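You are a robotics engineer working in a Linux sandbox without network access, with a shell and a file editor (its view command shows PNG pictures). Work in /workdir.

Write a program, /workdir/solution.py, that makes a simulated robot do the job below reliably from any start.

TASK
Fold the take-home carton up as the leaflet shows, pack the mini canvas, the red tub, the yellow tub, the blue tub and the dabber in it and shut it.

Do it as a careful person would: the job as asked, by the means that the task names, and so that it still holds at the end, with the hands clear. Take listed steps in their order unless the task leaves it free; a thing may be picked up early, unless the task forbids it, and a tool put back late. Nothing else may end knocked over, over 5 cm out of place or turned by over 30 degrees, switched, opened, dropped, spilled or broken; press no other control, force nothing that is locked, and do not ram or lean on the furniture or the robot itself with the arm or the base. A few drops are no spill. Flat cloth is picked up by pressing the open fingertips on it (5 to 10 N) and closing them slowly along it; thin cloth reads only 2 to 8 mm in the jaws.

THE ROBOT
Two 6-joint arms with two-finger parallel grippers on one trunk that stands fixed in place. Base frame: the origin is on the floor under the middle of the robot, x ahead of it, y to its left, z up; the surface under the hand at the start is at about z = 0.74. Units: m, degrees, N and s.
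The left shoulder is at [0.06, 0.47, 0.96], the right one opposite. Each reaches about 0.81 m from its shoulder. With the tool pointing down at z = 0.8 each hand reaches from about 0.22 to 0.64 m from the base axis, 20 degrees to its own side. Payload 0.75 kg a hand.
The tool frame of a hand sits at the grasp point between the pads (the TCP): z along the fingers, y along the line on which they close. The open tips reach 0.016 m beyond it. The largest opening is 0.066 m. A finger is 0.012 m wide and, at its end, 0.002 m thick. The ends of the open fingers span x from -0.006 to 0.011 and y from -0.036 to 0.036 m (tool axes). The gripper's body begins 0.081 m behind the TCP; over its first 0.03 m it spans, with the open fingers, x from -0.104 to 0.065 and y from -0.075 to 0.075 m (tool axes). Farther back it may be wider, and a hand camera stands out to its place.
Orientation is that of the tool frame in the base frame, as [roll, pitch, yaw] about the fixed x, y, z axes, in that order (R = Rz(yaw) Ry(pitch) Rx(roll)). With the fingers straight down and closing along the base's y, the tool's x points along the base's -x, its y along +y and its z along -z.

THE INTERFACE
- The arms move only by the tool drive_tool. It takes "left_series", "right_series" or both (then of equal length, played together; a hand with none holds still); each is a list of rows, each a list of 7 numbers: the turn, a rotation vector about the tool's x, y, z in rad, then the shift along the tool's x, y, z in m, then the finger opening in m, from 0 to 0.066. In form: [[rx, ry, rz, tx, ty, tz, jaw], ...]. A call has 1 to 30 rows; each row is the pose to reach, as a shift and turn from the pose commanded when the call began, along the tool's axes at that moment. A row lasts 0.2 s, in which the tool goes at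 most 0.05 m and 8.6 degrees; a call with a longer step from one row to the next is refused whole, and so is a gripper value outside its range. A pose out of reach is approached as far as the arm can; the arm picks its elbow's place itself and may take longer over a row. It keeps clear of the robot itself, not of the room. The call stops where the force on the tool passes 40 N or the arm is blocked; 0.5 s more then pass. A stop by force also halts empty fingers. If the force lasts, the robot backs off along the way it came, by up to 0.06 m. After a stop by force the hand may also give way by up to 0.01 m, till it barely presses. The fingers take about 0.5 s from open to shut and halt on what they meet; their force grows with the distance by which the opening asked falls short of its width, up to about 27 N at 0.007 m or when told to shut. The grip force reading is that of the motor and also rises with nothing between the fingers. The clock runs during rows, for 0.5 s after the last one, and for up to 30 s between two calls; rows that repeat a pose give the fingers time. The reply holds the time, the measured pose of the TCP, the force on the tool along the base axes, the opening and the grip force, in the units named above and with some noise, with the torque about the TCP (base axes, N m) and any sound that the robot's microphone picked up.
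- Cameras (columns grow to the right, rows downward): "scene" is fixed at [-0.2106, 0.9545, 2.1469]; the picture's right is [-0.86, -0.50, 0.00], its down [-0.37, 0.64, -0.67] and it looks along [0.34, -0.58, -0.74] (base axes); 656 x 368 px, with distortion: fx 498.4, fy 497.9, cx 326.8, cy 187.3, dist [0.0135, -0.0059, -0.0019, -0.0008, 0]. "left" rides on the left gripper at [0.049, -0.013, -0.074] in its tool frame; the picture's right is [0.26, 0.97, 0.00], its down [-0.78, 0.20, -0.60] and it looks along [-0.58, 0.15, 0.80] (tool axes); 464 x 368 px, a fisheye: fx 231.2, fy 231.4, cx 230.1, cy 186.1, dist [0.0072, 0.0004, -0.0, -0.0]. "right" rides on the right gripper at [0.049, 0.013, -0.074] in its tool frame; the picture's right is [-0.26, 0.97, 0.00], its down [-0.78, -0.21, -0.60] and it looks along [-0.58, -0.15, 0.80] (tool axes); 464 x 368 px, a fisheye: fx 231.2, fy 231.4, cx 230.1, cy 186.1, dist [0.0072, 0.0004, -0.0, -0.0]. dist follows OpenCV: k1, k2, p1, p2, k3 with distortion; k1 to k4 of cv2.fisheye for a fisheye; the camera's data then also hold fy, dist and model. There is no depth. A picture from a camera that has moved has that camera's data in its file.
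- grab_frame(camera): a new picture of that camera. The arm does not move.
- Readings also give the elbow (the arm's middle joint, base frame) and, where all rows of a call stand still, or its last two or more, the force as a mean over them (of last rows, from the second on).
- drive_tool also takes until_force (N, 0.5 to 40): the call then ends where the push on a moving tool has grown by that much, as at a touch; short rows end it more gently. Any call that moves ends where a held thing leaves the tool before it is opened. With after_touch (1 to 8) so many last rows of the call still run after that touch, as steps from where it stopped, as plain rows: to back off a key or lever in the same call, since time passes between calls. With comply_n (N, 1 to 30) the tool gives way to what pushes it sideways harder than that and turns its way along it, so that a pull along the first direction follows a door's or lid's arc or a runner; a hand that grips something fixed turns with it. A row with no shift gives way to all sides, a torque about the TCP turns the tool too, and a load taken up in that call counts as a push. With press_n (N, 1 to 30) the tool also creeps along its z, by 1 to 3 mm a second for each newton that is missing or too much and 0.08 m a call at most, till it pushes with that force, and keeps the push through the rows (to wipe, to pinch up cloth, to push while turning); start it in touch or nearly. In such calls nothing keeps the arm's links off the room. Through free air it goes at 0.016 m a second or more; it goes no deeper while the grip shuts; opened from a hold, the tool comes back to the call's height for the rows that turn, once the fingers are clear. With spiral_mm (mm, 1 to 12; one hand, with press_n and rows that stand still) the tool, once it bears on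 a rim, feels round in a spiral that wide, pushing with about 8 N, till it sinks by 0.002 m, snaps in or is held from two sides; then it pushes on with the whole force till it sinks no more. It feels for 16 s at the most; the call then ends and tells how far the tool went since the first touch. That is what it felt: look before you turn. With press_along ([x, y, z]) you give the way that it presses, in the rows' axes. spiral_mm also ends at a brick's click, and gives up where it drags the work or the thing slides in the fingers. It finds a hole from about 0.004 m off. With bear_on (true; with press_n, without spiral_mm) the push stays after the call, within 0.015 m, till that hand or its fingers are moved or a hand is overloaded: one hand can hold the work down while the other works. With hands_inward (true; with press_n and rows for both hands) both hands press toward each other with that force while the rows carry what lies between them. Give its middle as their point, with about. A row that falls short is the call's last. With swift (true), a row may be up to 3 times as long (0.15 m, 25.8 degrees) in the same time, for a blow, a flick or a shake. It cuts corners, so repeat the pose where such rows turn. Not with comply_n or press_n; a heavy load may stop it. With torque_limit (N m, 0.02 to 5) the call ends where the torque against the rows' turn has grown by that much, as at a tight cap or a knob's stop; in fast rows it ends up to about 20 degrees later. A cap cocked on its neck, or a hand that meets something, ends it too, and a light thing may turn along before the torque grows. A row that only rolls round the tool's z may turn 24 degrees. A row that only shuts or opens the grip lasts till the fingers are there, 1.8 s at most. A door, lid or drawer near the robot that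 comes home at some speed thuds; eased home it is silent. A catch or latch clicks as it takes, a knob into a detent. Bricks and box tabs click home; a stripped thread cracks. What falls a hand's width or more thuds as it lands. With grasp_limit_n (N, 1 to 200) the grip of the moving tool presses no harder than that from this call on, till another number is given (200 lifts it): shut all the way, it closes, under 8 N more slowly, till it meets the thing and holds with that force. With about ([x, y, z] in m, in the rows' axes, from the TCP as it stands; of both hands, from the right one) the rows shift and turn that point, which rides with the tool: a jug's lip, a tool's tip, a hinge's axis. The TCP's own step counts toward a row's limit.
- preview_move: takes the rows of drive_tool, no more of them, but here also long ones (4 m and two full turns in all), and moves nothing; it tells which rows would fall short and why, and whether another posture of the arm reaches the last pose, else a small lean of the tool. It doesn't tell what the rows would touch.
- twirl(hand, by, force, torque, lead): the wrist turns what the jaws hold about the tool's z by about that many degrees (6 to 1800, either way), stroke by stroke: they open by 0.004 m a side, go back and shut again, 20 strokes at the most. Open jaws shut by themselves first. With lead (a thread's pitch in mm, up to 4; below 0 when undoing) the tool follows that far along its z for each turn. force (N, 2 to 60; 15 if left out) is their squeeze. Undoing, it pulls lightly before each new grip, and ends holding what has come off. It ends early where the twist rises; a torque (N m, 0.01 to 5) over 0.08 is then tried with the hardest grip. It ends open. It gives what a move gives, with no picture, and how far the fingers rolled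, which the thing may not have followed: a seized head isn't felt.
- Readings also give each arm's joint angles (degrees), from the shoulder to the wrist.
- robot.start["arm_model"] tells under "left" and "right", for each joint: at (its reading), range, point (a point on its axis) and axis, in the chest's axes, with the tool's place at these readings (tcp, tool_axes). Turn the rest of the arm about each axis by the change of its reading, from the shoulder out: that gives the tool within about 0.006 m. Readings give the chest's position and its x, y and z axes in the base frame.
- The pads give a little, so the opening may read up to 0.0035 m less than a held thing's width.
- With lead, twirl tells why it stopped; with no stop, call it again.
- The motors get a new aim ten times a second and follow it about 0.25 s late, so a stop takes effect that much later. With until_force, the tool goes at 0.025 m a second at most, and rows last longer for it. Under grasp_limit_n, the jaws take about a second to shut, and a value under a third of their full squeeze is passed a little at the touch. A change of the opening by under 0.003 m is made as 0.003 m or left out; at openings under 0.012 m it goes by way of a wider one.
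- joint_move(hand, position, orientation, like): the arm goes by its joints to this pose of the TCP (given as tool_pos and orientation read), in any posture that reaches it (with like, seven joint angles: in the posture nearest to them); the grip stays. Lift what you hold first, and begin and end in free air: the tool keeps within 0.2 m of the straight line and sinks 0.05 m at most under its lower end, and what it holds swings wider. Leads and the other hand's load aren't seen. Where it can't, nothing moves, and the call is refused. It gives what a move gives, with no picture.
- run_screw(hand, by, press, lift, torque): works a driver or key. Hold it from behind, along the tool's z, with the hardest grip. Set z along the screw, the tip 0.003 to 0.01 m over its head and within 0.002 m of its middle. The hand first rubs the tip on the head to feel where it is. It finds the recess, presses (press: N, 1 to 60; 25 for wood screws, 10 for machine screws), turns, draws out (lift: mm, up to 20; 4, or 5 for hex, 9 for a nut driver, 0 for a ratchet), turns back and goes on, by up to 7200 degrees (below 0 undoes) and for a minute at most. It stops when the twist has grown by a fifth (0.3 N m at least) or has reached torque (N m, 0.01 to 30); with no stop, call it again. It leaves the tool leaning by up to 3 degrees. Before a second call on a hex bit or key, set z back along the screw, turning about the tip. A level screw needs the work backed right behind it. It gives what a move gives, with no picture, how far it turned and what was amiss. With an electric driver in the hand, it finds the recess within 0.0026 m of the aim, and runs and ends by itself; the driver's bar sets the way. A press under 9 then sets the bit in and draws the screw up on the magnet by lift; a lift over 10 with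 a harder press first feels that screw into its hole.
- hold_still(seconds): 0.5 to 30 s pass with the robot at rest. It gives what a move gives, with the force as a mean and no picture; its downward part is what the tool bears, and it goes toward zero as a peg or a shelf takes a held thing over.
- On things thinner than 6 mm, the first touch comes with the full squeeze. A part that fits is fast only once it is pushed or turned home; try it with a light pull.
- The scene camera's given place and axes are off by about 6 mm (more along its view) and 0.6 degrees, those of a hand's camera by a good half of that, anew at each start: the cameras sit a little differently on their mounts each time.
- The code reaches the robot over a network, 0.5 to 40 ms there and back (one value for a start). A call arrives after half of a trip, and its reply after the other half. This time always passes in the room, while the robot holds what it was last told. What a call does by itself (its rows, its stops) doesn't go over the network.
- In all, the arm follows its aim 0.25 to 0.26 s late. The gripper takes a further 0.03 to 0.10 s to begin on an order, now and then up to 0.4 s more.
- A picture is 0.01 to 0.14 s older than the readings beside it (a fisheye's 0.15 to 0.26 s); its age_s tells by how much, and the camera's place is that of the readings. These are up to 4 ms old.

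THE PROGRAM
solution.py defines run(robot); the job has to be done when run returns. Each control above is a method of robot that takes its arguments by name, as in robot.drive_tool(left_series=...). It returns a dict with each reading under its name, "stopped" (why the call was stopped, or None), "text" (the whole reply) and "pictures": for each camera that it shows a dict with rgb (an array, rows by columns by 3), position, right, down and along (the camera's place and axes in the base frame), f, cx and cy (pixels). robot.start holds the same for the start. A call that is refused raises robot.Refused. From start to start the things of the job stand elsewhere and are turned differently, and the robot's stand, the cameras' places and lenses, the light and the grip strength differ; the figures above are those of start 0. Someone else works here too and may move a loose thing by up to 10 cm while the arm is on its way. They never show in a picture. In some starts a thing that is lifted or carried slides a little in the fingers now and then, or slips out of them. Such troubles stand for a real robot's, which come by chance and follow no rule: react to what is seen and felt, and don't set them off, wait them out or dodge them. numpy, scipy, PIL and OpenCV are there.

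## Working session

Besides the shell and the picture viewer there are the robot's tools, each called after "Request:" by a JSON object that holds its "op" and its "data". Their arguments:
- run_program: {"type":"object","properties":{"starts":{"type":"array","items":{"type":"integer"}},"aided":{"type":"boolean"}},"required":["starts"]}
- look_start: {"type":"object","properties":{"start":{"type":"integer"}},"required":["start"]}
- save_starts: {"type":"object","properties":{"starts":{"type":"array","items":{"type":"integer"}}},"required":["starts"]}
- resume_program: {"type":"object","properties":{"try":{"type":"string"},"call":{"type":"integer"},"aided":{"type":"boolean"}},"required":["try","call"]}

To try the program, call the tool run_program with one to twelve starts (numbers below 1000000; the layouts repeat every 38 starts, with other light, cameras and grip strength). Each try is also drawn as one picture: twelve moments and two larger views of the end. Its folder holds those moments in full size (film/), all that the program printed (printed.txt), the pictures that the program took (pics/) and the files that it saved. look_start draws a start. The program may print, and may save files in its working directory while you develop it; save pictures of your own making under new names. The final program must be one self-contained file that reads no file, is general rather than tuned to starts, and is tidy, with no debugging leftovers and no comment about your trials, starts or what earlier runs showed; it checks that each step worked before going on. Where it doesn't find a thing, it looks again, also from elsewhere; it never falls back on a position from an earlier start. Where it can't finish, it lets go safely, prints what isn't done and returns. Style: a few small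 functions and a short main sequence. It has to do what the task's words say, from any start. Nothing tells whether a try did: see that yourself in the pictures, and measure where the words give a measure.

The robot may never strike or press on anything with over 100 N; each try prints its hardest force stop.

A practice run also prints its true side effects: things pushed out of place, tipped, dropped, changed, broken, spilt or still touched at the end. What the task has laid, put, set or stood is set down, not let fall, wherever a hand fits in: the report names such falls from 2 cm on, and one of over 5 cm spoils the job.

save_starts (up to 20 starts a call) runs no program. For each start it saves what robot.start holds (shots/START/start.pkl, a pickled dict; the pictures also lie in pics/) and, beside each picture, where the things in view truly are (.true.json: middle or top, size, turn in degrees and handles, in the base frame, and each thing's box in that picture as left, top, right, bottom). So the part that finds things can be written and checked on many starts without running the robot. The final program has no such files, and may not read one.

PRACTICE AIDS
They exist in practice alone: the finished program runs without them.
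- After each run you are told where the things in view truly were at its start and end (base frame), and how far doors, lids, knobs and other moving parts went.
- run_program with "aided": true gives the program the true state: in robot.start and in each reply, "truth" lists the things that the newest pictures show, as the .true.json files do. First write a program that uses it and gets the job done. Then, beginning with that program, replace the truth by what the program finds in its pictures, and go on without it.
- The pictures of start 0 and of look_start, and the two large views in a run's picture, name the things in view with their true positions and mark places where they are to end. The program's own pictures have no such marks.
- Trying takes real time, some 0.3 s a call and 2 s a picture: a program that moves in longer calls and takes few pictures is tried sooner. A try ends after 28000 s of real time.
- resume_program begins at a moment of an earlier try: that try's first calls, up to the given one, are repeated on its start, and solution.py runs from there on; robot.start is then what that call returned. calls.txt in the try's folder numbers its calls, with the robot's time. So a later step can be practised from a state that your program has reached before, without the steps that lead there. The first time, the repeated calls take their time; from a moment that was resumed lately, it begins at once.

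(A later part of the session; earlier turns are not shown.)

```bash
cd /workdir && cat src/11_job.py; cat runs/071_start165/log.txt | head -120
```

```text
# ---------------------------------------------------------------- The job

GOOD, MOVE_COST, HOPELESS = 4, 2.5, -14

# For each flap the hand that folds it. Then, for lifting it and for laying it over: places along the crease for that hand,
# places for the other hand, and how far inside the crease that one holds.
FLAPS = dict(side=('right', ([-15], [-15, 0, 15], 134), ([-45, -60, -25], [40, 20, 60], 114)),
             wing=('left', ([220], [205, 190], 132), ([280, 295, 260], [195, 215, 175], 108)),
             flap=('left', ([0], [0, -20, 20], 145), ([0], [0], 145)),
             front=('right', ([0], [0, -20, 20], 140), ([-30, -45, -10], [55, 35, 75], 120)))


def stand(rig, name):
    """The next action toward standing a flap up."""
    hand, *places = FLAPS[name.rstrip('LR')]
    action, (alongs, *hold) = (lay, places[1]) if rig.angle(name) > 38 else (lift, places[0])
    return action(rig, name, hand, alongs, (name, *hold))


def turn_in(rig, name):
    return fold_ear(rig, name, 'right' if name.startswith('fear') else 'left')


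def make_front(rig, name):
    wall, lip = rig.angle(name), rig.angle('top', 'inner')
    if wall + lip < 36:
        return stand(rig, name)
    return crease_lip(rig) if lip < 42 - 6 * rig.tried['crease_lip'] else roll_front(rig)


def make_back(rig, name):
    return fold_back(rig)


def stood(rig, name): return rig.angle(name) + 10 * (max(rig.angle(ear + name[-1]) for ear in ('fear', 'bear')) > 30)
def rolled(rig, name): return bool(rig.locked) or rig.tried['squeezed'] > 3 and rig.angle(name, 'top', 'inner') > 250
def closed(rig, name): return min(rig.angle('back', name) - 90, rig.angle('back') + 4, rig.angle('flap') + 50)


# A step takes actions till its progress reaches aim, or after some repeats least. It is taken up again if its progress
# falls below keep before its stage is over. home is where the carton best lies for it.
Step = collections.namedtuple('Step', 'what name action progress aim least keep home')
STAGES = [[*(Step('the sides', name, stand, stood, 76, 70, 68, (0.39, -0.11, 5)) for name in ('sideR', 'sideL')),
           *(Step('the ears', name, turn_in, Rig.angle, 60, 55, 45, (0.385, -0.07, 6)) for name in ('fearR', 'fearL')),
           *(Step('the ears', name, turn_in, Rig.angle, 84, 76, 0, (0.385, -0.07, 6)) for name in ('bearR', 'bearL')),
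           Step('the front wall', 'front', make_front, rolled, 1, 1, 0, (0.4, -0.08, 0))],
          [Step('the back wall', name, turn_in, Rig.angle, 80, 74, 70, (0.385, -0.085, 0)) for name in ('bearR', 'bearL')],
          [Step('the back wall', 'back', make_back, Rig.angle, 28, 24, 20, (0.39, -0.135, -1)),
           *(Step('the wings', name, stand, Rig.angle, 88, 85, 80, (0.39, -0.135, -1)) for name in ('wingR', 'wingL')),
           Step('the flap', 'flap', stand, Rig.angle, 55, 50, 40, (0.39, -0.135, -1))],
          [Step('the ' + name, name, pack, packed, 1, 1, 1, (0.385, -0.085, 0)) for name in PLACES],
          [Step('the lid', 'lid', shut, closed, 85, 83, 0, (0.385, -0.085, 0))]]


def survey(rig):
    """Finds the blank, the table's edge and the boards."""
    views = views_from(rig, STATIONS[1]) + views_from(rig, STATIONS[0])
    for hand, camera in rig.camera.items():
        camera.tint = table_tint([view for view in views if view.hand == hand])
    T = find(views[:2], carton_shape(fold({})), np.array([0.43, -0.1, TABLE_Z]), 0.2, range(-48, 49, 4), 0.005)[1]
    rig.belief = rig.belief.placed(T)
    if not rig.adopt(views, [rig.belief]):
        recover(rig)
    rig.near_edge, rig.far_edge = table_edge(views), max(rig.far_edge, rig.belief.points()[:, 0].max() + 0.01)
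    for view in views[2:]:
        score, T = find([view], [('laden_board', BOARD)], [0.48, 0, TABLE_Z] + 0.41 * OUTWARD[view.hand], 0.22, range(0, 180, 6), 0.004)
        print(f' board {score:.2f}', T[:2, 3].round(3), round(yaw_of(T)), 'edge', round(rig.near_edge, 3)) #dev
        rig.boards += [T] * int(score > 0.25)


def suspected(rig, T):
    """The states in which the last action may have left a carton that lies at about T."""
    loose = rig.belief.placed(T, 0.008).guessing(rig.belief.angles(), 2.5)
    return [loose.guessing(outcome).guessing(rig.locked, 1.5) for outcome in (*filter(None, rig.outcomes), {})]


def recover(rig):
    """Gets both hands clear, and finds the carton again from one station after another."""
    rig.retreat()
    for station in STATIONS[1:] + STATIONS[:1]:
        try:
            if rig.on_lid:
                rig.let_up()
            views, was = views_from(rig, station), rig.belief.carton()
        except Upset:
            rig.retreat()
            continue
        T = find(views, carton_shape(fold(rig.belief.angles(), rig.belief.tipped)), was[:3, 3], 0.15, yaw_of(was) + np.arange(-48, 49, 4), 0.005)[1]
        beliefs = suspected(rig, was) + suspected(rig, T)
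        rocked = [belief.guessing(dict(tipped=not belief.tipped)) for belief in beliefs if belief.angles()['back'] > 20 and not rig.inside]
        if rig.adopt(views, beliefs + rocked):
            rig.belief = rig.belief.mended(views, rig.locked)
            return
    raise GaveUp("the carton can't be made out")


def review(rig):
    """Lifts the hands off the carton and looks at what has become of it."""
    for hand in sorted(rig.free(), key=lambda hand: norm(rig.arm[hand].push)):
        rig.withdraw([hand])
    views = rig.views(HANDS)
    if not rig.adopt(views, suspected(rig, rig.belief.carton())):
        raise Upset('the carton does not look as expected')
    before = rig.belief.angles() #dev
    rig.belief = rig.belief.mended(views, rig.locked)
    for n in HINGES: abs(before[n] - rig.angle(n)) > 6 and print('MENDED', n, round(before[n]), round(rig.angle(n)), rig.truth.get(n, {}).get('now')) #dev
    if rig.on_lid:
        rig.let_up()
        rig.check(*HANDS, guesses=({}, dict(tipped=True)), shift=0.004)


def perform(rig, plan):
    rig.doing = plan.__name__
    try:
        next(plan, None)
        if rig.outcomes:
            review(rig)
    except Upset as why:
        print('UPSET', rig.robot.n, why) #dev
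        recover(rig)
    rig.report() #dev
    rig.tried[rig.doing] += bool(rig.outcomes)
    rig.outcomes = []


def rating(rig, plan):
    rig.doing = plan.__name__
    return next(plan)


def move_carton(rig, target):
    if rig.belief.tipped:
        return set_on_base(rig)
    return (carry if max(rig.angle('sideL'), rig.angle('sideR')) > 55 else slide)(rig, target)


def better_place(rig, step, score):
    """A place near the step's home where its next action would go clearly better than here, if there is one.
    Where room is short, the card may nudge a board."""
    real, here = rig.belief, rig.belief.carton()
    card, home = apply(inv(here), as_worked(rig, step.name if step.action is stand else None).points()[::5]), np.array([max(step.home[0], rig.near_edge + 0.09), *step.home[1:]])
    def at(cell): return on_table(*home + np.multiply(cell, [0.02, 0.02, 10]))
    def fits(T): return T[0, 3] > rig.near_edge + 0.05 and apply(T, card)[:, 0].max() < rig.far_edge
    def crowding(T): return max(0, 6 - min(rig.off_boards(apply(between(here, T, t), card)) for t in (0.6, 1))) / 5

    prices = {cell: crowding(at(cell)) for cell in itertools.product(range(-2, 4), range(-5, 6), range(-3, 4)) if fits(at(cell))}
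    cells, values, best = [cell for cell in prices if prices[cell] < 4.5], {}, (0, 0, 0)
    while cells and len(values) < (10 if max(score, values.get(best, score)) > -1 else 30) and values.get(best, -np.inf) < GOOD:
        cell = min(cells, key=lambda cell: norm(np.subtract(cell, best)) + 0.3 * norm(cell) + 0.4 * prices[cell])
        cells.remove(cell)
        rig.belief = real.placed(at(cell))
        value, rig.belief = rating(rig, step.action(rig, step.name)) - prices[cell], real
        values[cell] = min(value, rating(rig, move_carton(rig, at(cell))) + GOOD) if value > score + MOVE_COST else value
        best = max(values, key=values.get)
    print(f' here {score:.1f};', *(f'{cell} {value:.1f}'.replace(', ', ',') for cell, value in values.items())) #dev
    return at(best) if values.get(best, -np.inf) > score + MOVE_COST else None


def attempt(rig, step):
    """Takes a step's next action, after moving the carton if the arms can't do it well where it lies."""
    for may_move in (True, True, False):
        mark(rig, step) #dev
        plan = step.action(rig, step.name)
        score = rating(rig, plan) - rig.tried['fell short']
        target = better_place(rig, step, score) if may_move and score < GOOD - MOVE_COST else None
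        if target is None:
            break
        move = move_carton(rig, target)
        rating(rig, move)
        print('MOVE', move.__name__, target[:2, 3].round(3), round(yaw_of(target))) #dev
        perform(rig, move)
        rig.tried['fell short'] = 0
    if score < HOPELESS:
        raise GaveUp(f'the hands have no way to get at {step.what}')
    print('ACT', step.name, plan.__name__, round(score, 1)) #dev
    perform(rig, plan)


def work_through(rig, stage):
    """Works at the first step of a stage that is not done, or has come undone, till none is left."""
    tried = collections.defaultdict(collections.Counter)
    while True:
        step = next((step for step in stage if step.progress(rig, step.name) < rig.bars.get(step, step.aim)), None)
        rig.bars.update({done: done.keep for done in stage[:stage.index(step) if step else None]})
        if step is None:
            return
        rig.tried = tried[step]
        if rig.tried['attempts'] >= 20:
            raise GaveUp(f'{step.what} failed time after time')
        rig.tried['attempts'] += 1
        attempt(rig, step)
        rig.bars[step] = np.interp(rig.tried[rig.doing], [1, 3], [step.aim, step.least])


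def stand_back(rig):
    """Puts back whatever is still held, and parks the hands."""
    try:
        for hand, arm in rig.arm.items():
            if arm.load:
                rig.travel({hand: raised(arm.load.taken_at, 50)})
                set_down(rig, hand, arm.load.taken_at)
        rig.withdraw()
        rig.travel({})
    except Upset:
        rig.retreat()


def run(robot):
    rig = Rig(robot)
    try:
        survey(rig)
        for stage in STAGES:
            work_through(rig, stage)
            rig.locked = TRAY
    except (GaveUp, Upset) as why:
        to_do = (step.what for stage in STAGES for step in stage if rig.bars.get(step) != step.keep)
        print(f'Stopped: {why}. Not done:', ', '.join(dict.fromkeys(to_do)))
    stand_back(rig)
DONE 1 0
== mark 321 back
 here -3.9; (0,0,0) -3.9 (-1,0,0) -4.0 (0,-1,0) -3.9 (-1,-1,0) -3.9 (0,-1,-1) -3.8 (0,0,-1) -3.9 (-1,-1,-1) -3.9 (1,-1,-1) -3.8 (1,-1,0) -3.8 (1,0,-1) -3.9 (1,0,0) -3.9 (1,-2,-1) -3.8 (0,-2,-1) -3.8 (1,-2,0) -3.8 (2,-2,-1) -3.8 (2,-1,-1) -3.8 (2,-2,0) -3.8 (2,-1,0) -3.8 (2,-2,1) -3.7 (1,-2,1) -3.8 (2,-1,1) -3.8 (1,-1,1) -3.9 (2,-2,2) -4.9 (2,-3,1) -3.7 (1,-3,1) -3.7 (2,-3,0) -3.7 (2,-3,2) -4.9 (3,-3,1) -3.7 (3,-2,1) -3.7 (3,-3,0) -3.7
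ACT back fold_back -3.9
 stances lid l along 0 lean 0 tilt -42 side 1 score -3.9;
 see 325 l 0.87 0.87x170 
 stances lid r along 0 lean 0 tilt 45 side 1 score 14.3;
 see 330 r 0.75 0.75x183 top+9 inner-8
 #333 tray /15 | r [-1 -95 40] e[-1 1 5] F[7 -9 -4] gap 0.0/16 | hold 27 | front=90 back=6 | [0.432, -0.108, 0.752] 4.0 6
 #334 tray /15 | r [-2 -57 123] e[-2 -2 -2] F[-2 -10  1] gap 0.0/18 | hold 26 | back=32 | [0.431, -0.094, 0.792] 4.0 32
 #335 tray /15 | r [-2 27 184] e[-2 2 1] F[-8 -10 15] gap 0.0/17 | hold 24 | back=62 | [0.428, -0.057, 0.827] 4.0 62
 #336 tray /15 | r [-2 127 196] e[-2 3 1] F[-11 -8 18] gap 0.0/16 | hold 25 | back=92 bearL=118 bearR=118 | [0.424, -0.009, 0.838] 4.0 92
 #338 off /15 | r [-1 -70 161] e[-1 -1 -1] F[8 3 -4] gap 0.0/16 | hold 27 | back=35 bearL=94 bearR=94 | [0.431, -0.092, 0.796] 4.0 35
 see 341 lr 0.74 0.79x49 0.74x189 top+8 inner-8
 see 345 lr 0.83 0.83x184 0.83x195 top+8 inner-8
  -> 345 t=475 [ 0.429 -0.108] 4 top=89(81) inner=89(98) back=33(34) tipped tilt 33
== mark 345 wingR
ACT wingR lift 4.5
 stances wingR r along 205 lean 15 tilt 30 side -1 score 4.7;
 see 347 r 0.94 0.94x101 
 stances wingR l along 220 lean 0 tilt -7 side -1 score 4.5;
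 see 352 l 0.90 0.90x107 
 see 355 l 0.90 0.90x86 
 #359 edge /15 | l [94 217  5] e[-2 -3 1] F[17 1 2] gap 65.9/9 | hold 31 | back=33 sideL=89 | [0.433, -0.088, 0.794] 4.0 33
 #360 up /15 | l [91 219 19] e[-3 -1 3] F[17 -0 -3] gap 65.9/8 | hold 29 | wingR=19 | [0.434, -0.087, 0.794] 5.0 33
 #361 up 35 -0.8 0 /15 | l [85 218 31] e[-5 -2 4] F[26 -8 4] gap 65.2/7 | hold 28 | wingR=40 | [0.434, -0.087, 0.794] 5.0 33
 #362 up 42 -2.0 0 /15 | l [84 218 31] e[-3 -2 1] F[20 -6 3] gap 65.2/7 | hold 28 | wingR=42 | [0.434, -0.087, 0.794] 5.0 33
 see 366 l 0.90 0.90x79 
 #369 edge /15 | l [90 220  6] e[-2 -1 2] F[3 11 4] gap 64.8/6 | hold 28 | wingR=21 | [0.434, -0.087, 0.794] 5.0 33
 #370 up /15 | l [87 220 11] e[-3 -0 2] F[23 -9 1] gap 65.2/6 | hold 27 | wingR=29 | [0.434, -0.087, 0.794] 5.0 33
 #371 up 44 -0.6 0 /15 | l [83 220 19] e[-1 0 -0] F[21 -9 -1] gap 64.4/4 | hold 29 | wingR=43 | [0.434, -0.087, 0.794] 5.0 33
 #372 up 61 -0.6 0 /15 | l [75 220 26] e[1 -0 -1] F[18 -8 -1] gap 63.7/4 | hold 28 | wingR=59 | [0.434, -0.087, 0.794] 5.0 33
 #373 up 77 -0.5 1 /15 | l [63 220 31] e[-0 0 -0] F[17 -9 -2] gap 63.4/2 | hold 28 | wingR=78 | [0.434, -0.087, 0.794] 5.0 33
 #374 up 94 -0.5 0 /15 | l [56 220 32] e[1 -0 -0] F[17 -9 -3] gap 63.4/4 | hold 26 | wingR=92 | [0.434, -0.087, 0.794] 5.0 33
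 #375 up 98 -0.4 1 /15 | l [54 220 32] e[0 -0 -0] F[16 -9 -3] gap 63.4/3 | hold 27 | wingR=97 | [0.434, -0.087, 0.794] 5.0 33
 see 380 lr 0.91 0.93x129 0.91x205 
 see 384 lr 0.95 0.93x75 0.95x184 
  -> 384 t=523 [ 0.43  -0.103] 5 wingR=54(53) tipped tilt 32
== mark 384 wingR
ACT wingR lay 8.6
 stances wingR r along 175 lean 30 tilt 0 side -1 score 8.6;
 see 386 r 0.86 0.86x141 
 stances wingR l along 295 lean -8 tilt -10 side -1 score 8.7;
 see 391 l 0.91 0.91x80 top+9
 #394 lay /10 | l [100 293 29] e[0 3 2] F[11 -4 -3] gap 0.0/17 | hold 24 | wingR=81 | [0.435, -0.087, 0.792] 5.0 32
 #395 lay /10 | l [69 293 26] e[-0 3 -1] F[11 -4 -3] gap 0.0/17 | hold 24 | wingR=128 | [0.435, -0.087, 0.792] 5.0 32
 #396 lay /10 | l [57 292  7] e[1 2 -0] F[3 1 13] gap 0.0/17 | hold 24 | wingR=172 | [0.435, -0.087, 0.792] 5.0 32
 #397 lay /10 | l [57 292  7] e[2 2 -0] F[2 3 12] gap 0.0/17 | hold 24 | | [0.435, -0.087, 0.792] 5.0 32
 #399 off /10 | l [102 289 51] e[-2 -1 -2] F[-9 5 3] gap 0.0/17 | hold 23 | wingR=96 | [0.435, -0.087, 0.792] 5.0 32
 see 402 lr 0.90 0.90x104 0.90x166 top+9
 see 406 lr 0.87 0.59x23 0.87x112 
  -> 406 t=549 [ 0.431 -0.103] 5 wingR=98(96)  tilt 0
== mark 406 wingL
 here 0.0; (0,0,0) 2.6 (-1,0,0) 2.6 (-1,-1,0) 2.7 (0,-1,0) 2.7 (-1,-1,-1) 2.6 (-1,-1,1) -13.0 (-2,-1,0) -4.9 (-1,-2,0) 2.7 (0,-2,0) 2.7 (-1,-2,-1) 1.4
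MOVE haul [ 0.37  -0.175] -1
 stances sideL r along 20 lean 8 tilt 0 side 1 score 14.3;
 see 408 r 0.85 0.85x161 top+8 inner-9
 see 416 lr 0.89 0.00x0 0.89x192 top+10 inner-6
  -> 416 t=569 [ 0.371 -0.174] -2 top=92(81)  tilt 0
== mark 416 wingL
ACT wingL lift 3.2
 stances wingL r along 190 lean -30 tilt 0 side -1 score 3.2;
 see 418 r 0.86 0.86x266 
 stances wingL l along 220 lean 0 tilt -7 side 1 score 4.9;
 see 423 l 0.80 0.80x67 back+8 mm+7
 see 426 l 0.80 0.80x60 back+8 mm+8
 #430 edge /13 | l [-93 222 -0] e[4 2 -4] F[-17  9  4] gap 65.2/8 | hold 28 | back=28 | [0.377, -0.163, 0.787] -2.0 28
 #431 up /13 | l [-91 221 12] e[4 1 -4] F[-15  4 -9] gap 65.9/8 | hold 27 | wingL=17 | [0.379, -0.164, 0.787] -2.0 28
 #432 up 32 0.5 3 /13 | l [-83 221 26] e[8 2 1] F[-16  9 -2] gap 65.5/7 | hold 26 | wingL=42 | [0.379, -0.164, 0.787] -2.0 28
 #433 up 42 -0.5 0 /13 | l [-71 220 34] e[16 0 3] F[-8 -0 -2] gap 63.7/4 | hold 27 | wingL=66 | [0.379, -0.164, 0.787] -2.0 28
 see 437 l 0.93 0.93x71 back+8 mm+8
 #441 edge /13 | l [-83 220 12] e[5 -0 -1] F[-11  5  5] gap 63.7/3 | hold 29 | wingL=38 | [0.379, -0.164, 0.787] -1.0 28
 #442 up /13 | l [-81 220 14] e[4 -0 -3] F[-5 -3 -3] gap 63.4/3 | hold 27 | wingL=44 | [0.379, -0.164, 0.787] -1.0 28
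 #443 up 57 -0.1 0 /13 | l [-72 221 22] e[4 1 -4] F[-2 -4 -7] gap 63.0/2 | hold 28 | wingL=61 | [0.379, -0.164, 0.787] -2.0 28
 #444 up 74 -0.4 0 /13 | l [-65 221 28] e[0 1 -2] F[-8 6 -6] gap 63.4/2 | hold 29 | wingL=73 | [0.379, -0.164, 0.787] -2.0 28
 #445 up 91 -0.4 1 /13 | l [-59 220 31] e[-2 0 -2] F[-12 12  3] gap 63.7/3 | hold 26 | wingL=84 | [0.379, -0.164, 0.787] -2.0 28
 #446 up 98 0.0 3 /13 | l [-57 221 30] e[-4 0 -2] F[-13 11  4] gap 63.7/3 | hold 27 | wingL=87 | [0.379, -0.164, 0.787] -2.0 28
 see 451 lr 0.91 0.94x115 0.91x172 back+4 bearL+5
 see 455 lr 0.86 0.00x0 0.86x70 bearL+5
  -> 455 t=616 [ 0.374 -0.175] -1 wingL=48(48)  tilt 0
== mark 455 wingL
ACT wingL lay 2.8
 stances wingL r along 195 lean -30 tilt 0 side -1 score 8.6;
 see 457 r 0.87 0.87x229 bearR+4
 stances wingL l along 295 lean 8 tilt 0 side 1 score 2.8;
 see 462 l 0.84 0.84x43 back+5 bearR+4
 #464 lay /9 | l [-104 290  28] e[0 -1 2] F[-8 5 6] gap 0.0/16 | hold 22 | wingL=77 | [0.38, -0.164, 0.786] -1.0 28
 #465 lay /9 | l [-75 290 25] e[1 -0 -4] F[-11  6  4] gap 0.0/16 | hold 23 | wingL=125 | [0.38, -0.164, 0.786] -1.0 28
 #466 lay /9 | l [-63 290 10] e[-5 -0 -4] F[-10  5  7] gap 0.0/16 | hold 25 | wingL=166 | [0.38, -0.164, 0.786] -1.0 28
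 #467 lay /9 | l [-62 290  7] e[-6 -0 -1] F[-13  9 11] gap 0.0/16 | hold 22 | wingL=172 | [0.38, -0.164, 0.786] -1.0 28
 #469 off /9 | l [-102 289  54] e[2 -1 2] F[5 -5 -4] gap 0.0/15 | hold 25 | wingL=95 | [0.38, -0.164, 0.786] -1.0 28
 see 472 lr 0.79 0.84x69 0.79x135 back+4 bearR+4
 see 476 lr 0.83 0.00x0 0.83x95 bearR+4
  -> 476 t=644 [ 0.376 -0.175] -1 wingL=95(95)  tilt 0
== mark 476 flap
ACT flap lift 5.9
 stances flap r along 20 lean 0 tilt 30 side 1 score 5.9;
 see 478 r 0.89 0.89x114 bearL+4 bearR+4
 stances flap l along 0 lean 0 tilt -7 side 1 score 9.3;
 see 483 l 0.83 0.83x71 back+6 bearL+4 bearR+4 mm+8
 see 485 l 0.81 0.81x58 back+6 bearL+4 bearR+4 mm+8
 #488 edge /13 | l [0 333  4] e[0 -2 0] F[-6 20 10] gap 65.9/7 | hold 34 | | [0.383, -0.162, 0.787] -1.0 28
 #489 up /13 | l [0 332 12] e[0 -1 -3] F[-5 18 -7] gap 65.9/8 | hold 33 | flap=11 | [0.383, -0.162, 0.787] -1.0 28
 #490 up 33 0.5 4 /13 | l [0 328 24] e[0 -1 0] F[-7 20 -3] gap 65.9/7 | hold 31 | flap=30 | [0.383, -0.162, 0.787] -1.0 28
 #491 up 42 0.3 0 /13 | l [0 325 29] e[-0 -2 1] F[-6 17 2] gap 65.9/8 | hold 30 | flap=40 | [0.383, -0.162, 0.787] -1.0 28
 see 495 l 0.88 0.88x56 back+6 bearL+4 bearR+4 mm+8
 #499 edge /13 | l [1 331  4] e[1 -1 0] F[-6 19 12] gap 65.5/9 | hold 30 | flap=10 | [0.383, -0.162, 0.787] -1.0 28
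 #500 up /13 | l [1 332  7] e[1 1 -2] F[-5 16 -4] gap 64.4/6 | hold 29 | flap=14 | [0.383, -0.162, 0.787] -1.0 28
 #501 up 39 0.5 4 /13 | l [0 326 20] e[0 0 2] F[-7 16 -0] gap 64.4/6 | hold 29 | flap=36 | [0.383, -0.162, 0.787] -1.0 28
 #502 up 56 0.2 0 /13 | l [2 310 30] e[2 -7 6] F[-1 6 -2] gap 62.6/2 | hold 29 | flap=68 | [0.383, -0.162, 0.787] -1.0 28
 #503 up 73 -1.6 0 /13 | l [2 306 32] e[2 -1 3] F[-8 11 3] gap 62.6/1 | hold 27 | flap=73 | [0.383, -0.162, 0.787] -1.0 28
 #504 up 90 -1.9 0 /13 | l [3 300 32] e[3 2 1] F[-8 10 3] gap 62.6/2 | hold 28 | flap=83 | [0.383, -0.162, 0.787] -1.0 28
 #505 up 98 -1.5 3 /13 | l [3 296 32] e[3 1 1] F[-7 11 4] gap 62.6/2 | hold 26 | flap=90 | [0.383, -0.162, 0.787] -1.0 28
 see 510 lr 0.89 0.89x93 0.89x151 back+6 bearL+4 bearR+4 mm+9
 see 514 lr 0.90 0.00x0 0.90x128 back+4 bearL+5 bearR+4
  -> 514 t=689 [ 0.377 -0.172] -1 lid=-4(-1) flap=51(48)  tilt 0
== mark 514 flap
ACT flap lay 5.0
 stances flap r along 0 lean 0 tilt 30 side 1 score 9.6;
 see 516 r 0.87 0.87x153 bearL+5 bearR+4
```

```bash
cd /workdir && cat src/07_rig.py
```

```text
# ---------------------------------------------------------------- Moving the soft arms
# A row is a true pose of the tool, a finger opening and the force with which the hand is to push there.

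STIFFNESS = np.radians([58, 175, 150, 60, 37, 10])
FRICTION = np.array([0.2, 0.85, 0.5, 0.6, 0.35, 0.75])
SAG = np.array([0, -0.25, 0.1, 0, 0, 0])
DEAD_WEIGHT = 5.
STAND = np.array([0.177, 0.836])  # x and z of the front top edge of the robot's own stand
PARK = {hand: pose(downward(Y), [0.33, 0, 0.93] + 0.33 * OUTWARD[hand]) for hand in HANDS}


def strained(hand, T, push):
    """The pose that has to be commanded for a push at T."""
    q = solve(hand, T)
    return chain(hand, q + push @ jacobian(hand, q)[3:] / STIFFNESS)[0]


class Arm:
    """One arm's readings and commands."""

    def __init__(self, hand, reply):
        self.hand, self.jaw, self.load, self.adrift = hand, OPEN, None, False
        self.take(reply)
        self.restart()

    def take(self, reply):
        turn, place, joints, force, self.gap, self.grip = (
            reply[f'{self.hand}_{key}'] for key in ('orientation', 'tool_pos', 'joint angles', 'wrist_force', 'finger_gap', 'grasp_force'))
        self.read = pose(Rotation.from_euler('xyz', turn, degrees=True).as_matrix(), place)
        self.q, self.force = np.delete(joints, 2) * SENSE[self.hand], np.array(force)

    def restart(self):
        self.command, self.goal, self.aimed, self.push = self.read, self.read, self.q, STILL
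        self.slack, self.trim = np.zeros(6), np.zeros(6)

    def opening(self):
        return self.jaw if self.load else OPEN

    def catch_up(self, share=1., most=2):
        """Adds to the next commands what the arm has fallen short by."""
        J = jacobian(self.hand, self.q) * np.repeat([0.1, 1], 3)[:, None]
        miss = np.r_[0.1 * turn_between(self.read, self.goal), (self.goal - self.read)[:3, 3]]
        short = np.degrees(np.linalg.solve(J.T @ J + 1e-4 * np.eye(6), J.T @ miss))
        self.trim, self.aimed = self.trim + np.clip(share * short, -most, most), self.aimed - short

    def order(self, T, push):
        """The pose to command so that the arm comes to T, in spite of its friction, while it pushes with this force."""
        q = np.clip(self.aimed + (solve(self.hand, T) - self.aimed + 180) % 360 - 180, *JOINT_RANGE)
        self.slack = np.clip(self.slack + (q - self.aimed) / 0.3, -1, 1)
        self.aimed, self.goal, self.push = q, T, push
        give = self.slack * FRICTION + SAG + self.trim + push @ jacobian(self.hand, q)[3:] / STIFFNESS
        return chain(self.hand, np.clip(q + give, *JOINT_RANGE))[0]


def way_points(starts, goals):
    """Even steps from one set of poses to another, turning as the joints would."""
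    ends = {hand: (starts[hand], T, solve(hand, starts[hand]), solve(hand, T)) for hand, T in goals.items()}
    size = max(max(abs(q1 - q0).max() / 18, norm((B - A)[:3, 3]) / 0.07, norm(turn_between(A, B)) / 0.3) for A, B, q0, q1 in ends.values())
    return [{hand: pose(chain(hand, q0 + (q1 - q0) * t)[0][:3, :3], (A + (B - A) * t)[:3, 3]) for hand, (A, B, q0, q1) in ends.items()}
            for t in np.linspace(0, 1, int(size + 1.95))[1:]]


def self_room(centres, radii, beside):
    """The least distance in mm from some spheres to the robot's stand and to the spheres of the other arm."""
    gaps = [(norm(centres[:, None] - others) - sizes).min(1) - 0.015 for others, sizes in beside]
    return 1000 * (np.min([norm(np.clip(centres[:, [0, 2]] - STAND, 0, None)), *gaps], 0) - radii).min()


class Rig:
    """The robot, and what is known of the things in front of it."""

    def __init__(self, robot):
        self.robot, self.belief = robot, Belief()
        self.arm = {hand: Arm(hand, robot.start) for hand in HANDS}
        self.camera = {hand: Camera(robot.start['pictures'][hand], arm.read, arm.gap) for hand, arm in self.arm.items()}
        self.near_edge, self.far_edge, self.boards, self.things, self.inside = 0., 0.615, [], {}, {}
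        self.clicks, self.locked, self.outcomes, self.on_lid = 0, {}, [], None
        self.doing, self.tried, self.bars = None, collections.Counter(), {}

    def tool(self, hand): return self.belief.true_tool(hand, self.arm[hand].read, self.arm[hand].q)
    def wanted(self, hand): return self.belief.true_tool(hand, self.arm[hand].goal, self.arm[hand].aimed)
    def as_read(self, hand, T): return self.belief.true_tool(hand, T, solve(hand, T), -1)
    def as_commanded(self, hand, row): return balls(hand, strained(hand, self.as_read(hand, row[0]), row[2]))
    def angle(self, *names): return sum(self.belief.angles()[name] for name in names)
    def over_lid(self): return 65 + 165 * sind(max(0, self.angle('back')))
    def free(self): return [hand for hand in HANDS if hand != self.on_lid]
    def wait(self, seconds): self.take(self.robot.hold_still(seconds=seconds))

    def take(self, reply):
        """Notes a reply. The tabs' clicks tell that the tray is locked; an arm's play changes as it moves."""
        self.clicks += sum(line.count('click') for line in reply['text'].split('\n') if 'heard' in line)
        if self.clicks >= len(SLOTS):
            self.locked = TRAY
        for hand, arm in self.arm.items():
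            before = arm.q
            arm.take(reply)
            self.belief.stir(hand, min(0.5, abs(arm.q - before).max() / 40))

    def views(self, hands):
        time.sleep(0.25)
        return [View(self.robot.grab_frame(camera=hand)['pictures'][hand]['rgb'], self.camera[hand], self.arm[hand]) for hand in hands]

    def adopt(self, views, beliefs):
        """Takes over the one of these beliefs that fits the views best, if it fits at all."""
        likeliest = max(beliefs, key=lambda belief: belief.seeing(views).score) if len(beliefs) > 1 else beliefs[0]
        best = likeliest.seeing(views, with_care=True)
        self.told(views, beliefs, best) #dev
        if best.share > 0.5:
            self.belief = best
        for view in views:
            view.eye = self.belief.eye(view)
        return self.belief is best

    def check(self, *hands, guesses=({},), shift=0.002):
        """Looks at the carton, which may have been pushed by about shift, and will only go on if it is recognised."""
        views = self.views(hands)
        for doubt in (shift, 0.01 + shift):
            self.adopt(views, [self.belief.jostled(doubt).guessing(guess) for guess in guesses])
            if self.belief.views is views and self.belief.share > 0.65:
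                break
        if self.belief.views is not views:
            raise Upset('the carton does not look as expected')

    def room(self, hand, T, panels=(), beside=()):
        """The least distance in mm from an arm to the table, the leaflet, these panels, the boards, the robot's stand and the other arm."""
        centres, radii = balls(hand, T)
        x, y, z = centres.T
        gaps = [z - TABLE_Z, np.maximum(self.far_edge + 0.36 * (z - TABLE_Z) - x, abs(y) - 0.22)]
        for frame, bounds in zip(panels, HULLS):
            p = apply(inv(frame), centres)
            gaps.append(np.hypot(np.clip(beyond(bounds, p), 0, None), p[:, 2]))
        return min(1000 * (np.min(gaps, 0) - radii).min(), self.off_boards(centres, radii), self_room(centres, radii, beside))

    def off_boards(self, points, radii=0.):
        """The least distance in mm from these points or spheres to the boards and what lies on them."""
        gaps = [np.maximum(beyond(BOARD_HULL, apply(inv(board), points)), points[:, 2] - TABLE_Z - 0.026) - radii for board in self.boards]
        return 1000 * np.min(gaps, initial=1)

    def send(self, rows, **options):
        """Plays rows of commanded pose and opening, split so that no step and no call is too long."""
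        even, limit = {hand: [] for hand in rows}, 3 if options.get('swift') else 1
        for step in zip(*(zip([(self.arm[hand].command,)] + series, series) for hand, series in rows.items())):
            count = int(max(max(norm((b[0] - a[0])[:3, 3]) / 0.049, norm(turn_between(a[0], b[0])) / 0.148) for a, b in step) / limit) + 1
            for hand, (a, b) in zip(rows, step):
                even[hand] += [(between(a[0], b[0], (i + 1) / count), b[1]) for i in range(count)]
        while even[hand]:
            done = self.play({hand: series[:30] for hand, series in even.items()}, options)
            rest = {hand: series[done:] for hand, series in even.items()}
            if done < min(30, len(even[hand])):
                return self.send(rest, **options)
            even = rest

    def play(self, rows, options):
        """Makes one call and returns how many rows it took. Card that slips from the fingers ends a call, but is no upset."""
        call = {}
        for hand, series in rows.items():
            arm = self.arm[hand]
            local = [(inv(arm.command) @ T, float(np.clip(jaw, 0, OPEN))) for T, jaw in series]
            call[hand + '_series'] = [[*Rotation.from_matrix(T[:3, :3]).as_rotvec().tolist(), *T[:3, 3].tolist(), jaw] for T, jaw in local]
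        try:
            reply = self.robot.drive_tool(**call, **options)
        except self.robot.Refused as refusal:
            raise Upset(refusal) from None
        self.take(reply)
        slipped, fell_short = re.search(r'row (\d+).*left the tool', reply['stopped'] or ''), 'out of reach' in reply['text']
        cut_short = reply['stopped'] or fell_short
        self.tried['fell short'] += fell_short
        for arm in self.arm.values():
            arm.adrift |= bool(cut_short)
        for hand, series in rows.items():
            arm = self.arm[hand]
            arm.command, arm.jaw = arm.read if slipped else series[-1][0], series[-1][1]
        if slipped and not any(arm.load for arm in self.arm.values()):
            return int(slipped[1]) - 1
        if cut_short:
            for hand in rows:
                self.arm[hand].restart()
            raise Upset(reply['stopped'] or 'a pose was out of reach')
        return len(series)

    def drive(self, plans, step=0.03, turn=7., jaws_first=False, **options):
        """Takes each hand through its rows, all together and in even steps. In a row without a pose the hand stays."""
        rows, knots = {hand: [] for hand in plans}, []
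        jaws_first = jaws_first and any(abs(plan[0][1] - self.arm[hand].jaw) > 0.008 for hand, plan in plans.items())
        for hand, plan in plans.items():
            arm = self.arm[hand]
            rows[hand] += [(arm.command, plan[0][1])] * bool(jaws_first)
            line = [(arm.goal, plan[0][1] if jaws_first else arm.jaw, arm.push)]
            line += [(arm.goal if T is None else self.as_read(hand, T), jaw, push) for T, jaw, push in plan]
            knots.append(zip(line, line[1:]))
        for ends in zip(*knots):
            count = int(max(max(norm((b[0] - a[0])[:3, 3]) / step, np.degrees(norm(turn_between(a[0], b[0]))) / turn) for a, b in ends)) + 1
            for (hand, (a, b)), t in itertools.product(zip(plans, ends), np.arange(1, count + 1) / count):
                rows[hand].append((self.arm[hand].order(between(a[0], b[0], t), a[2] + (b[2] - a[2]) * t), a[1] + (b[1] - a[1]) * t))
        self.send(rows, **options)

    def enter(self, rows, within=0.002):
        """Brings hands exactly to these rows, which lie in free air."""
        grip = {} if any(self.arm[hand].load for hand in rows) else dict(grasp_limit_n=200)
        self.drive({hand: [row] for hand, row in rows.items()}, jaws_first=True, **grip)
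        off = [hand for hand, row in rows.items() if norm(apply(row[0], TIP) - apply(self.tool(hand), TIP)) > within
               or norm(turn_between(self.tool(hand), row[0])) > 15 * within]
        for hand in off:
            self.arm[hand].catch_up()
        if off:
            self.drive({hand: [rows[hand]] for hand in off})

    def above(self, T, height):
        """A pose raised by at least height in mm, and so far that open fingers clear the card even if the arm sags."""
        card = self.belief.points()
        lacking = [card[norm(card[:, :2] - tip[:2]) < 0.04, 2].max(initial=0) + 0.03 - tip[2] for tip in fingertips(T, OPEN)]
        return raised(T, max(height, 1000 * max(lacking)))

    def travel(self, goals):
        """Up, across and down through free air, as high and as wide of the other hand as it takes. A hand without a goal parks,
        unless it holds the lid down."""
        goals, starts = {hand: goals.get(hand, PARK[hand]) for hand in self.free()}, {hand: self.wanted(hand) for hand in HANDS}
        card, panels = self.belief.points(), self.belief.frames()

        def aloft(hand, T, higher, wider):
            line = np.linspace(apply(starts[hand], TIP), apply(goals[hand], TIP), 12)
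            ceiling = card[norm(card[:, None, :2] - line[:, :2]).min(1) < 0.07, 2].max(initial=0.795) + 0.035 + higher
            return shifted(T, Z * max(0, ceiling - apply(T, TIP)[2]) + wider * OUTWARD[hand])

        routes = []
        for detour in ((0, 0), (0, 0.04), (0.04, 0), (0.04, 0.04), (0.04, 0.09), (0.09, 0.09)):
            up, over = ({hand: aloft(hand, poses[hand], *detour) for hand in goals} for poses in (starts, goals))
            across = way_points(up, over)
            play = min((self.room(hand, at[hand], panels, [balls(other(hand), {**starts, **at}[other(hand)])])
                        for at in across[:-1] for hand in goals), default=99)
            routes.append((play, way_points(starts, up) + across + way_points(over, goals) if len(across) > 1 else way_points(starts, goals)))
            if play > 8:
                break
        route = max(routes, key=lambda option: option[0])[1] or [goals]
        for hand in goals:
            self.arm[hand].trim = np.zeros(6)
        self.drive({hand: [(at[hand], self.arm[hand].opening(), STILL) for at in route] for hand in goals}, 0.1, 22, swift=True)
        self.fall_in()

    def withdraw(self, hands=HANDS):
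        """Lifts hands straight off the work and opens them."""
        plans = {}
        for hand in hands:
            arm, T = self.arm[hand], self.wanted(hand)
            clear = self.above(T, 0)
            top = raised(clear, max(0, 1000 * (TABLE_Z + 0.1 - apply(clear, TIP)[2])))
            if (top - T)[2, 3] > 0.004 or arm.jaw < arm.opening():
                arm.trim = np.zeros(6)
                plans[hand] = [(between(T, clear, 0.15), arm.jaw, STILL), (clear, arm.jaw, STILL), (top, arm.opening(), STILL)]
        if plans:
            self.drive(plans, 0.045)

    def let_up(self):
        """Parks the free hand and slowly lifts the one that holds the lid down. As a rule, the carton rocks back onto its base."""
        hand = self.on_lid
        try:
            self.travel({})
        finally:
            self.on_lid, self.belief = None, self.belief.guessing(dict(tipped=False, back=self.angle('back') + 1, lid=-1), 2.5)
        self.drive({hand: [(raised(self.wanted(hand), mm), 0, STILL) for mm in (0, self.over_lid())]}, 0.02)

    def retreat(self):
        """Lets go of the card and lifts one hand after the other after an upset. One that holds the lid down only eases off."""
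        for aside in (0, 0.04, 0.04, 0.04):
            try:
                for hand in sorted(HANDS, key=lambda hand: -apply(self.tool(hand), TIP)[2]):
                    arm, T = self.arm[hand], self.tool(hand)
                    jaw = arm.jaw if arm.load or arm.gap < 0.0015 else max(arm.jaw, arm.gap + 0.016)
                    top = shifted(raised(T, max(15, 1000 * (0.87 - T[2, 3]))), aside * (X * (T[0, 3] < 0.34) + 0.4 * OUTWARD[hand]))
                    arm.trim = np.zeros(6)
                    self.drive({hand: [(at, jaw, STILL) for at in (T, T, raised(T, 15), top)[:3 + (hand != self.on_lid)]]})
                break
            except Upset:
                continue
        self.fall_in()

    def fall_in(self):
        """Rows count from the pose last commanded, which a call that was cut short leaves in doubt. A move by the joints sets it anew,
        but without allowing for the arm's weight."""
        for hand in [hand for hand, arm in self.arm.items() if arm.adrift]:
            arm, q = self.arm[hand], np.clip(solve(hand, self.arm[hand].read), *JOINT_RANGE)
            T = chain(hand, q)[0]
            turn, like = Rotation.from_matrix(T[:3, :3]).as_euler('xyz', degrees=True), np.insert(q * SENSE[hand], 2, 0)
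            try:
                self.take(self.robot.joint_move(hand=hand, position=T[:3, 3].tolist(), orientation=turn.tolist(), like=like.tolist()))
            except self.robot.Refused:
                print('REFUSED joint_move', hand) #dev
                continue
            arm.restart()
            arm.command, arm.adrift = strained(hand, T, -DEAD_WEIGHT * Z), False
```

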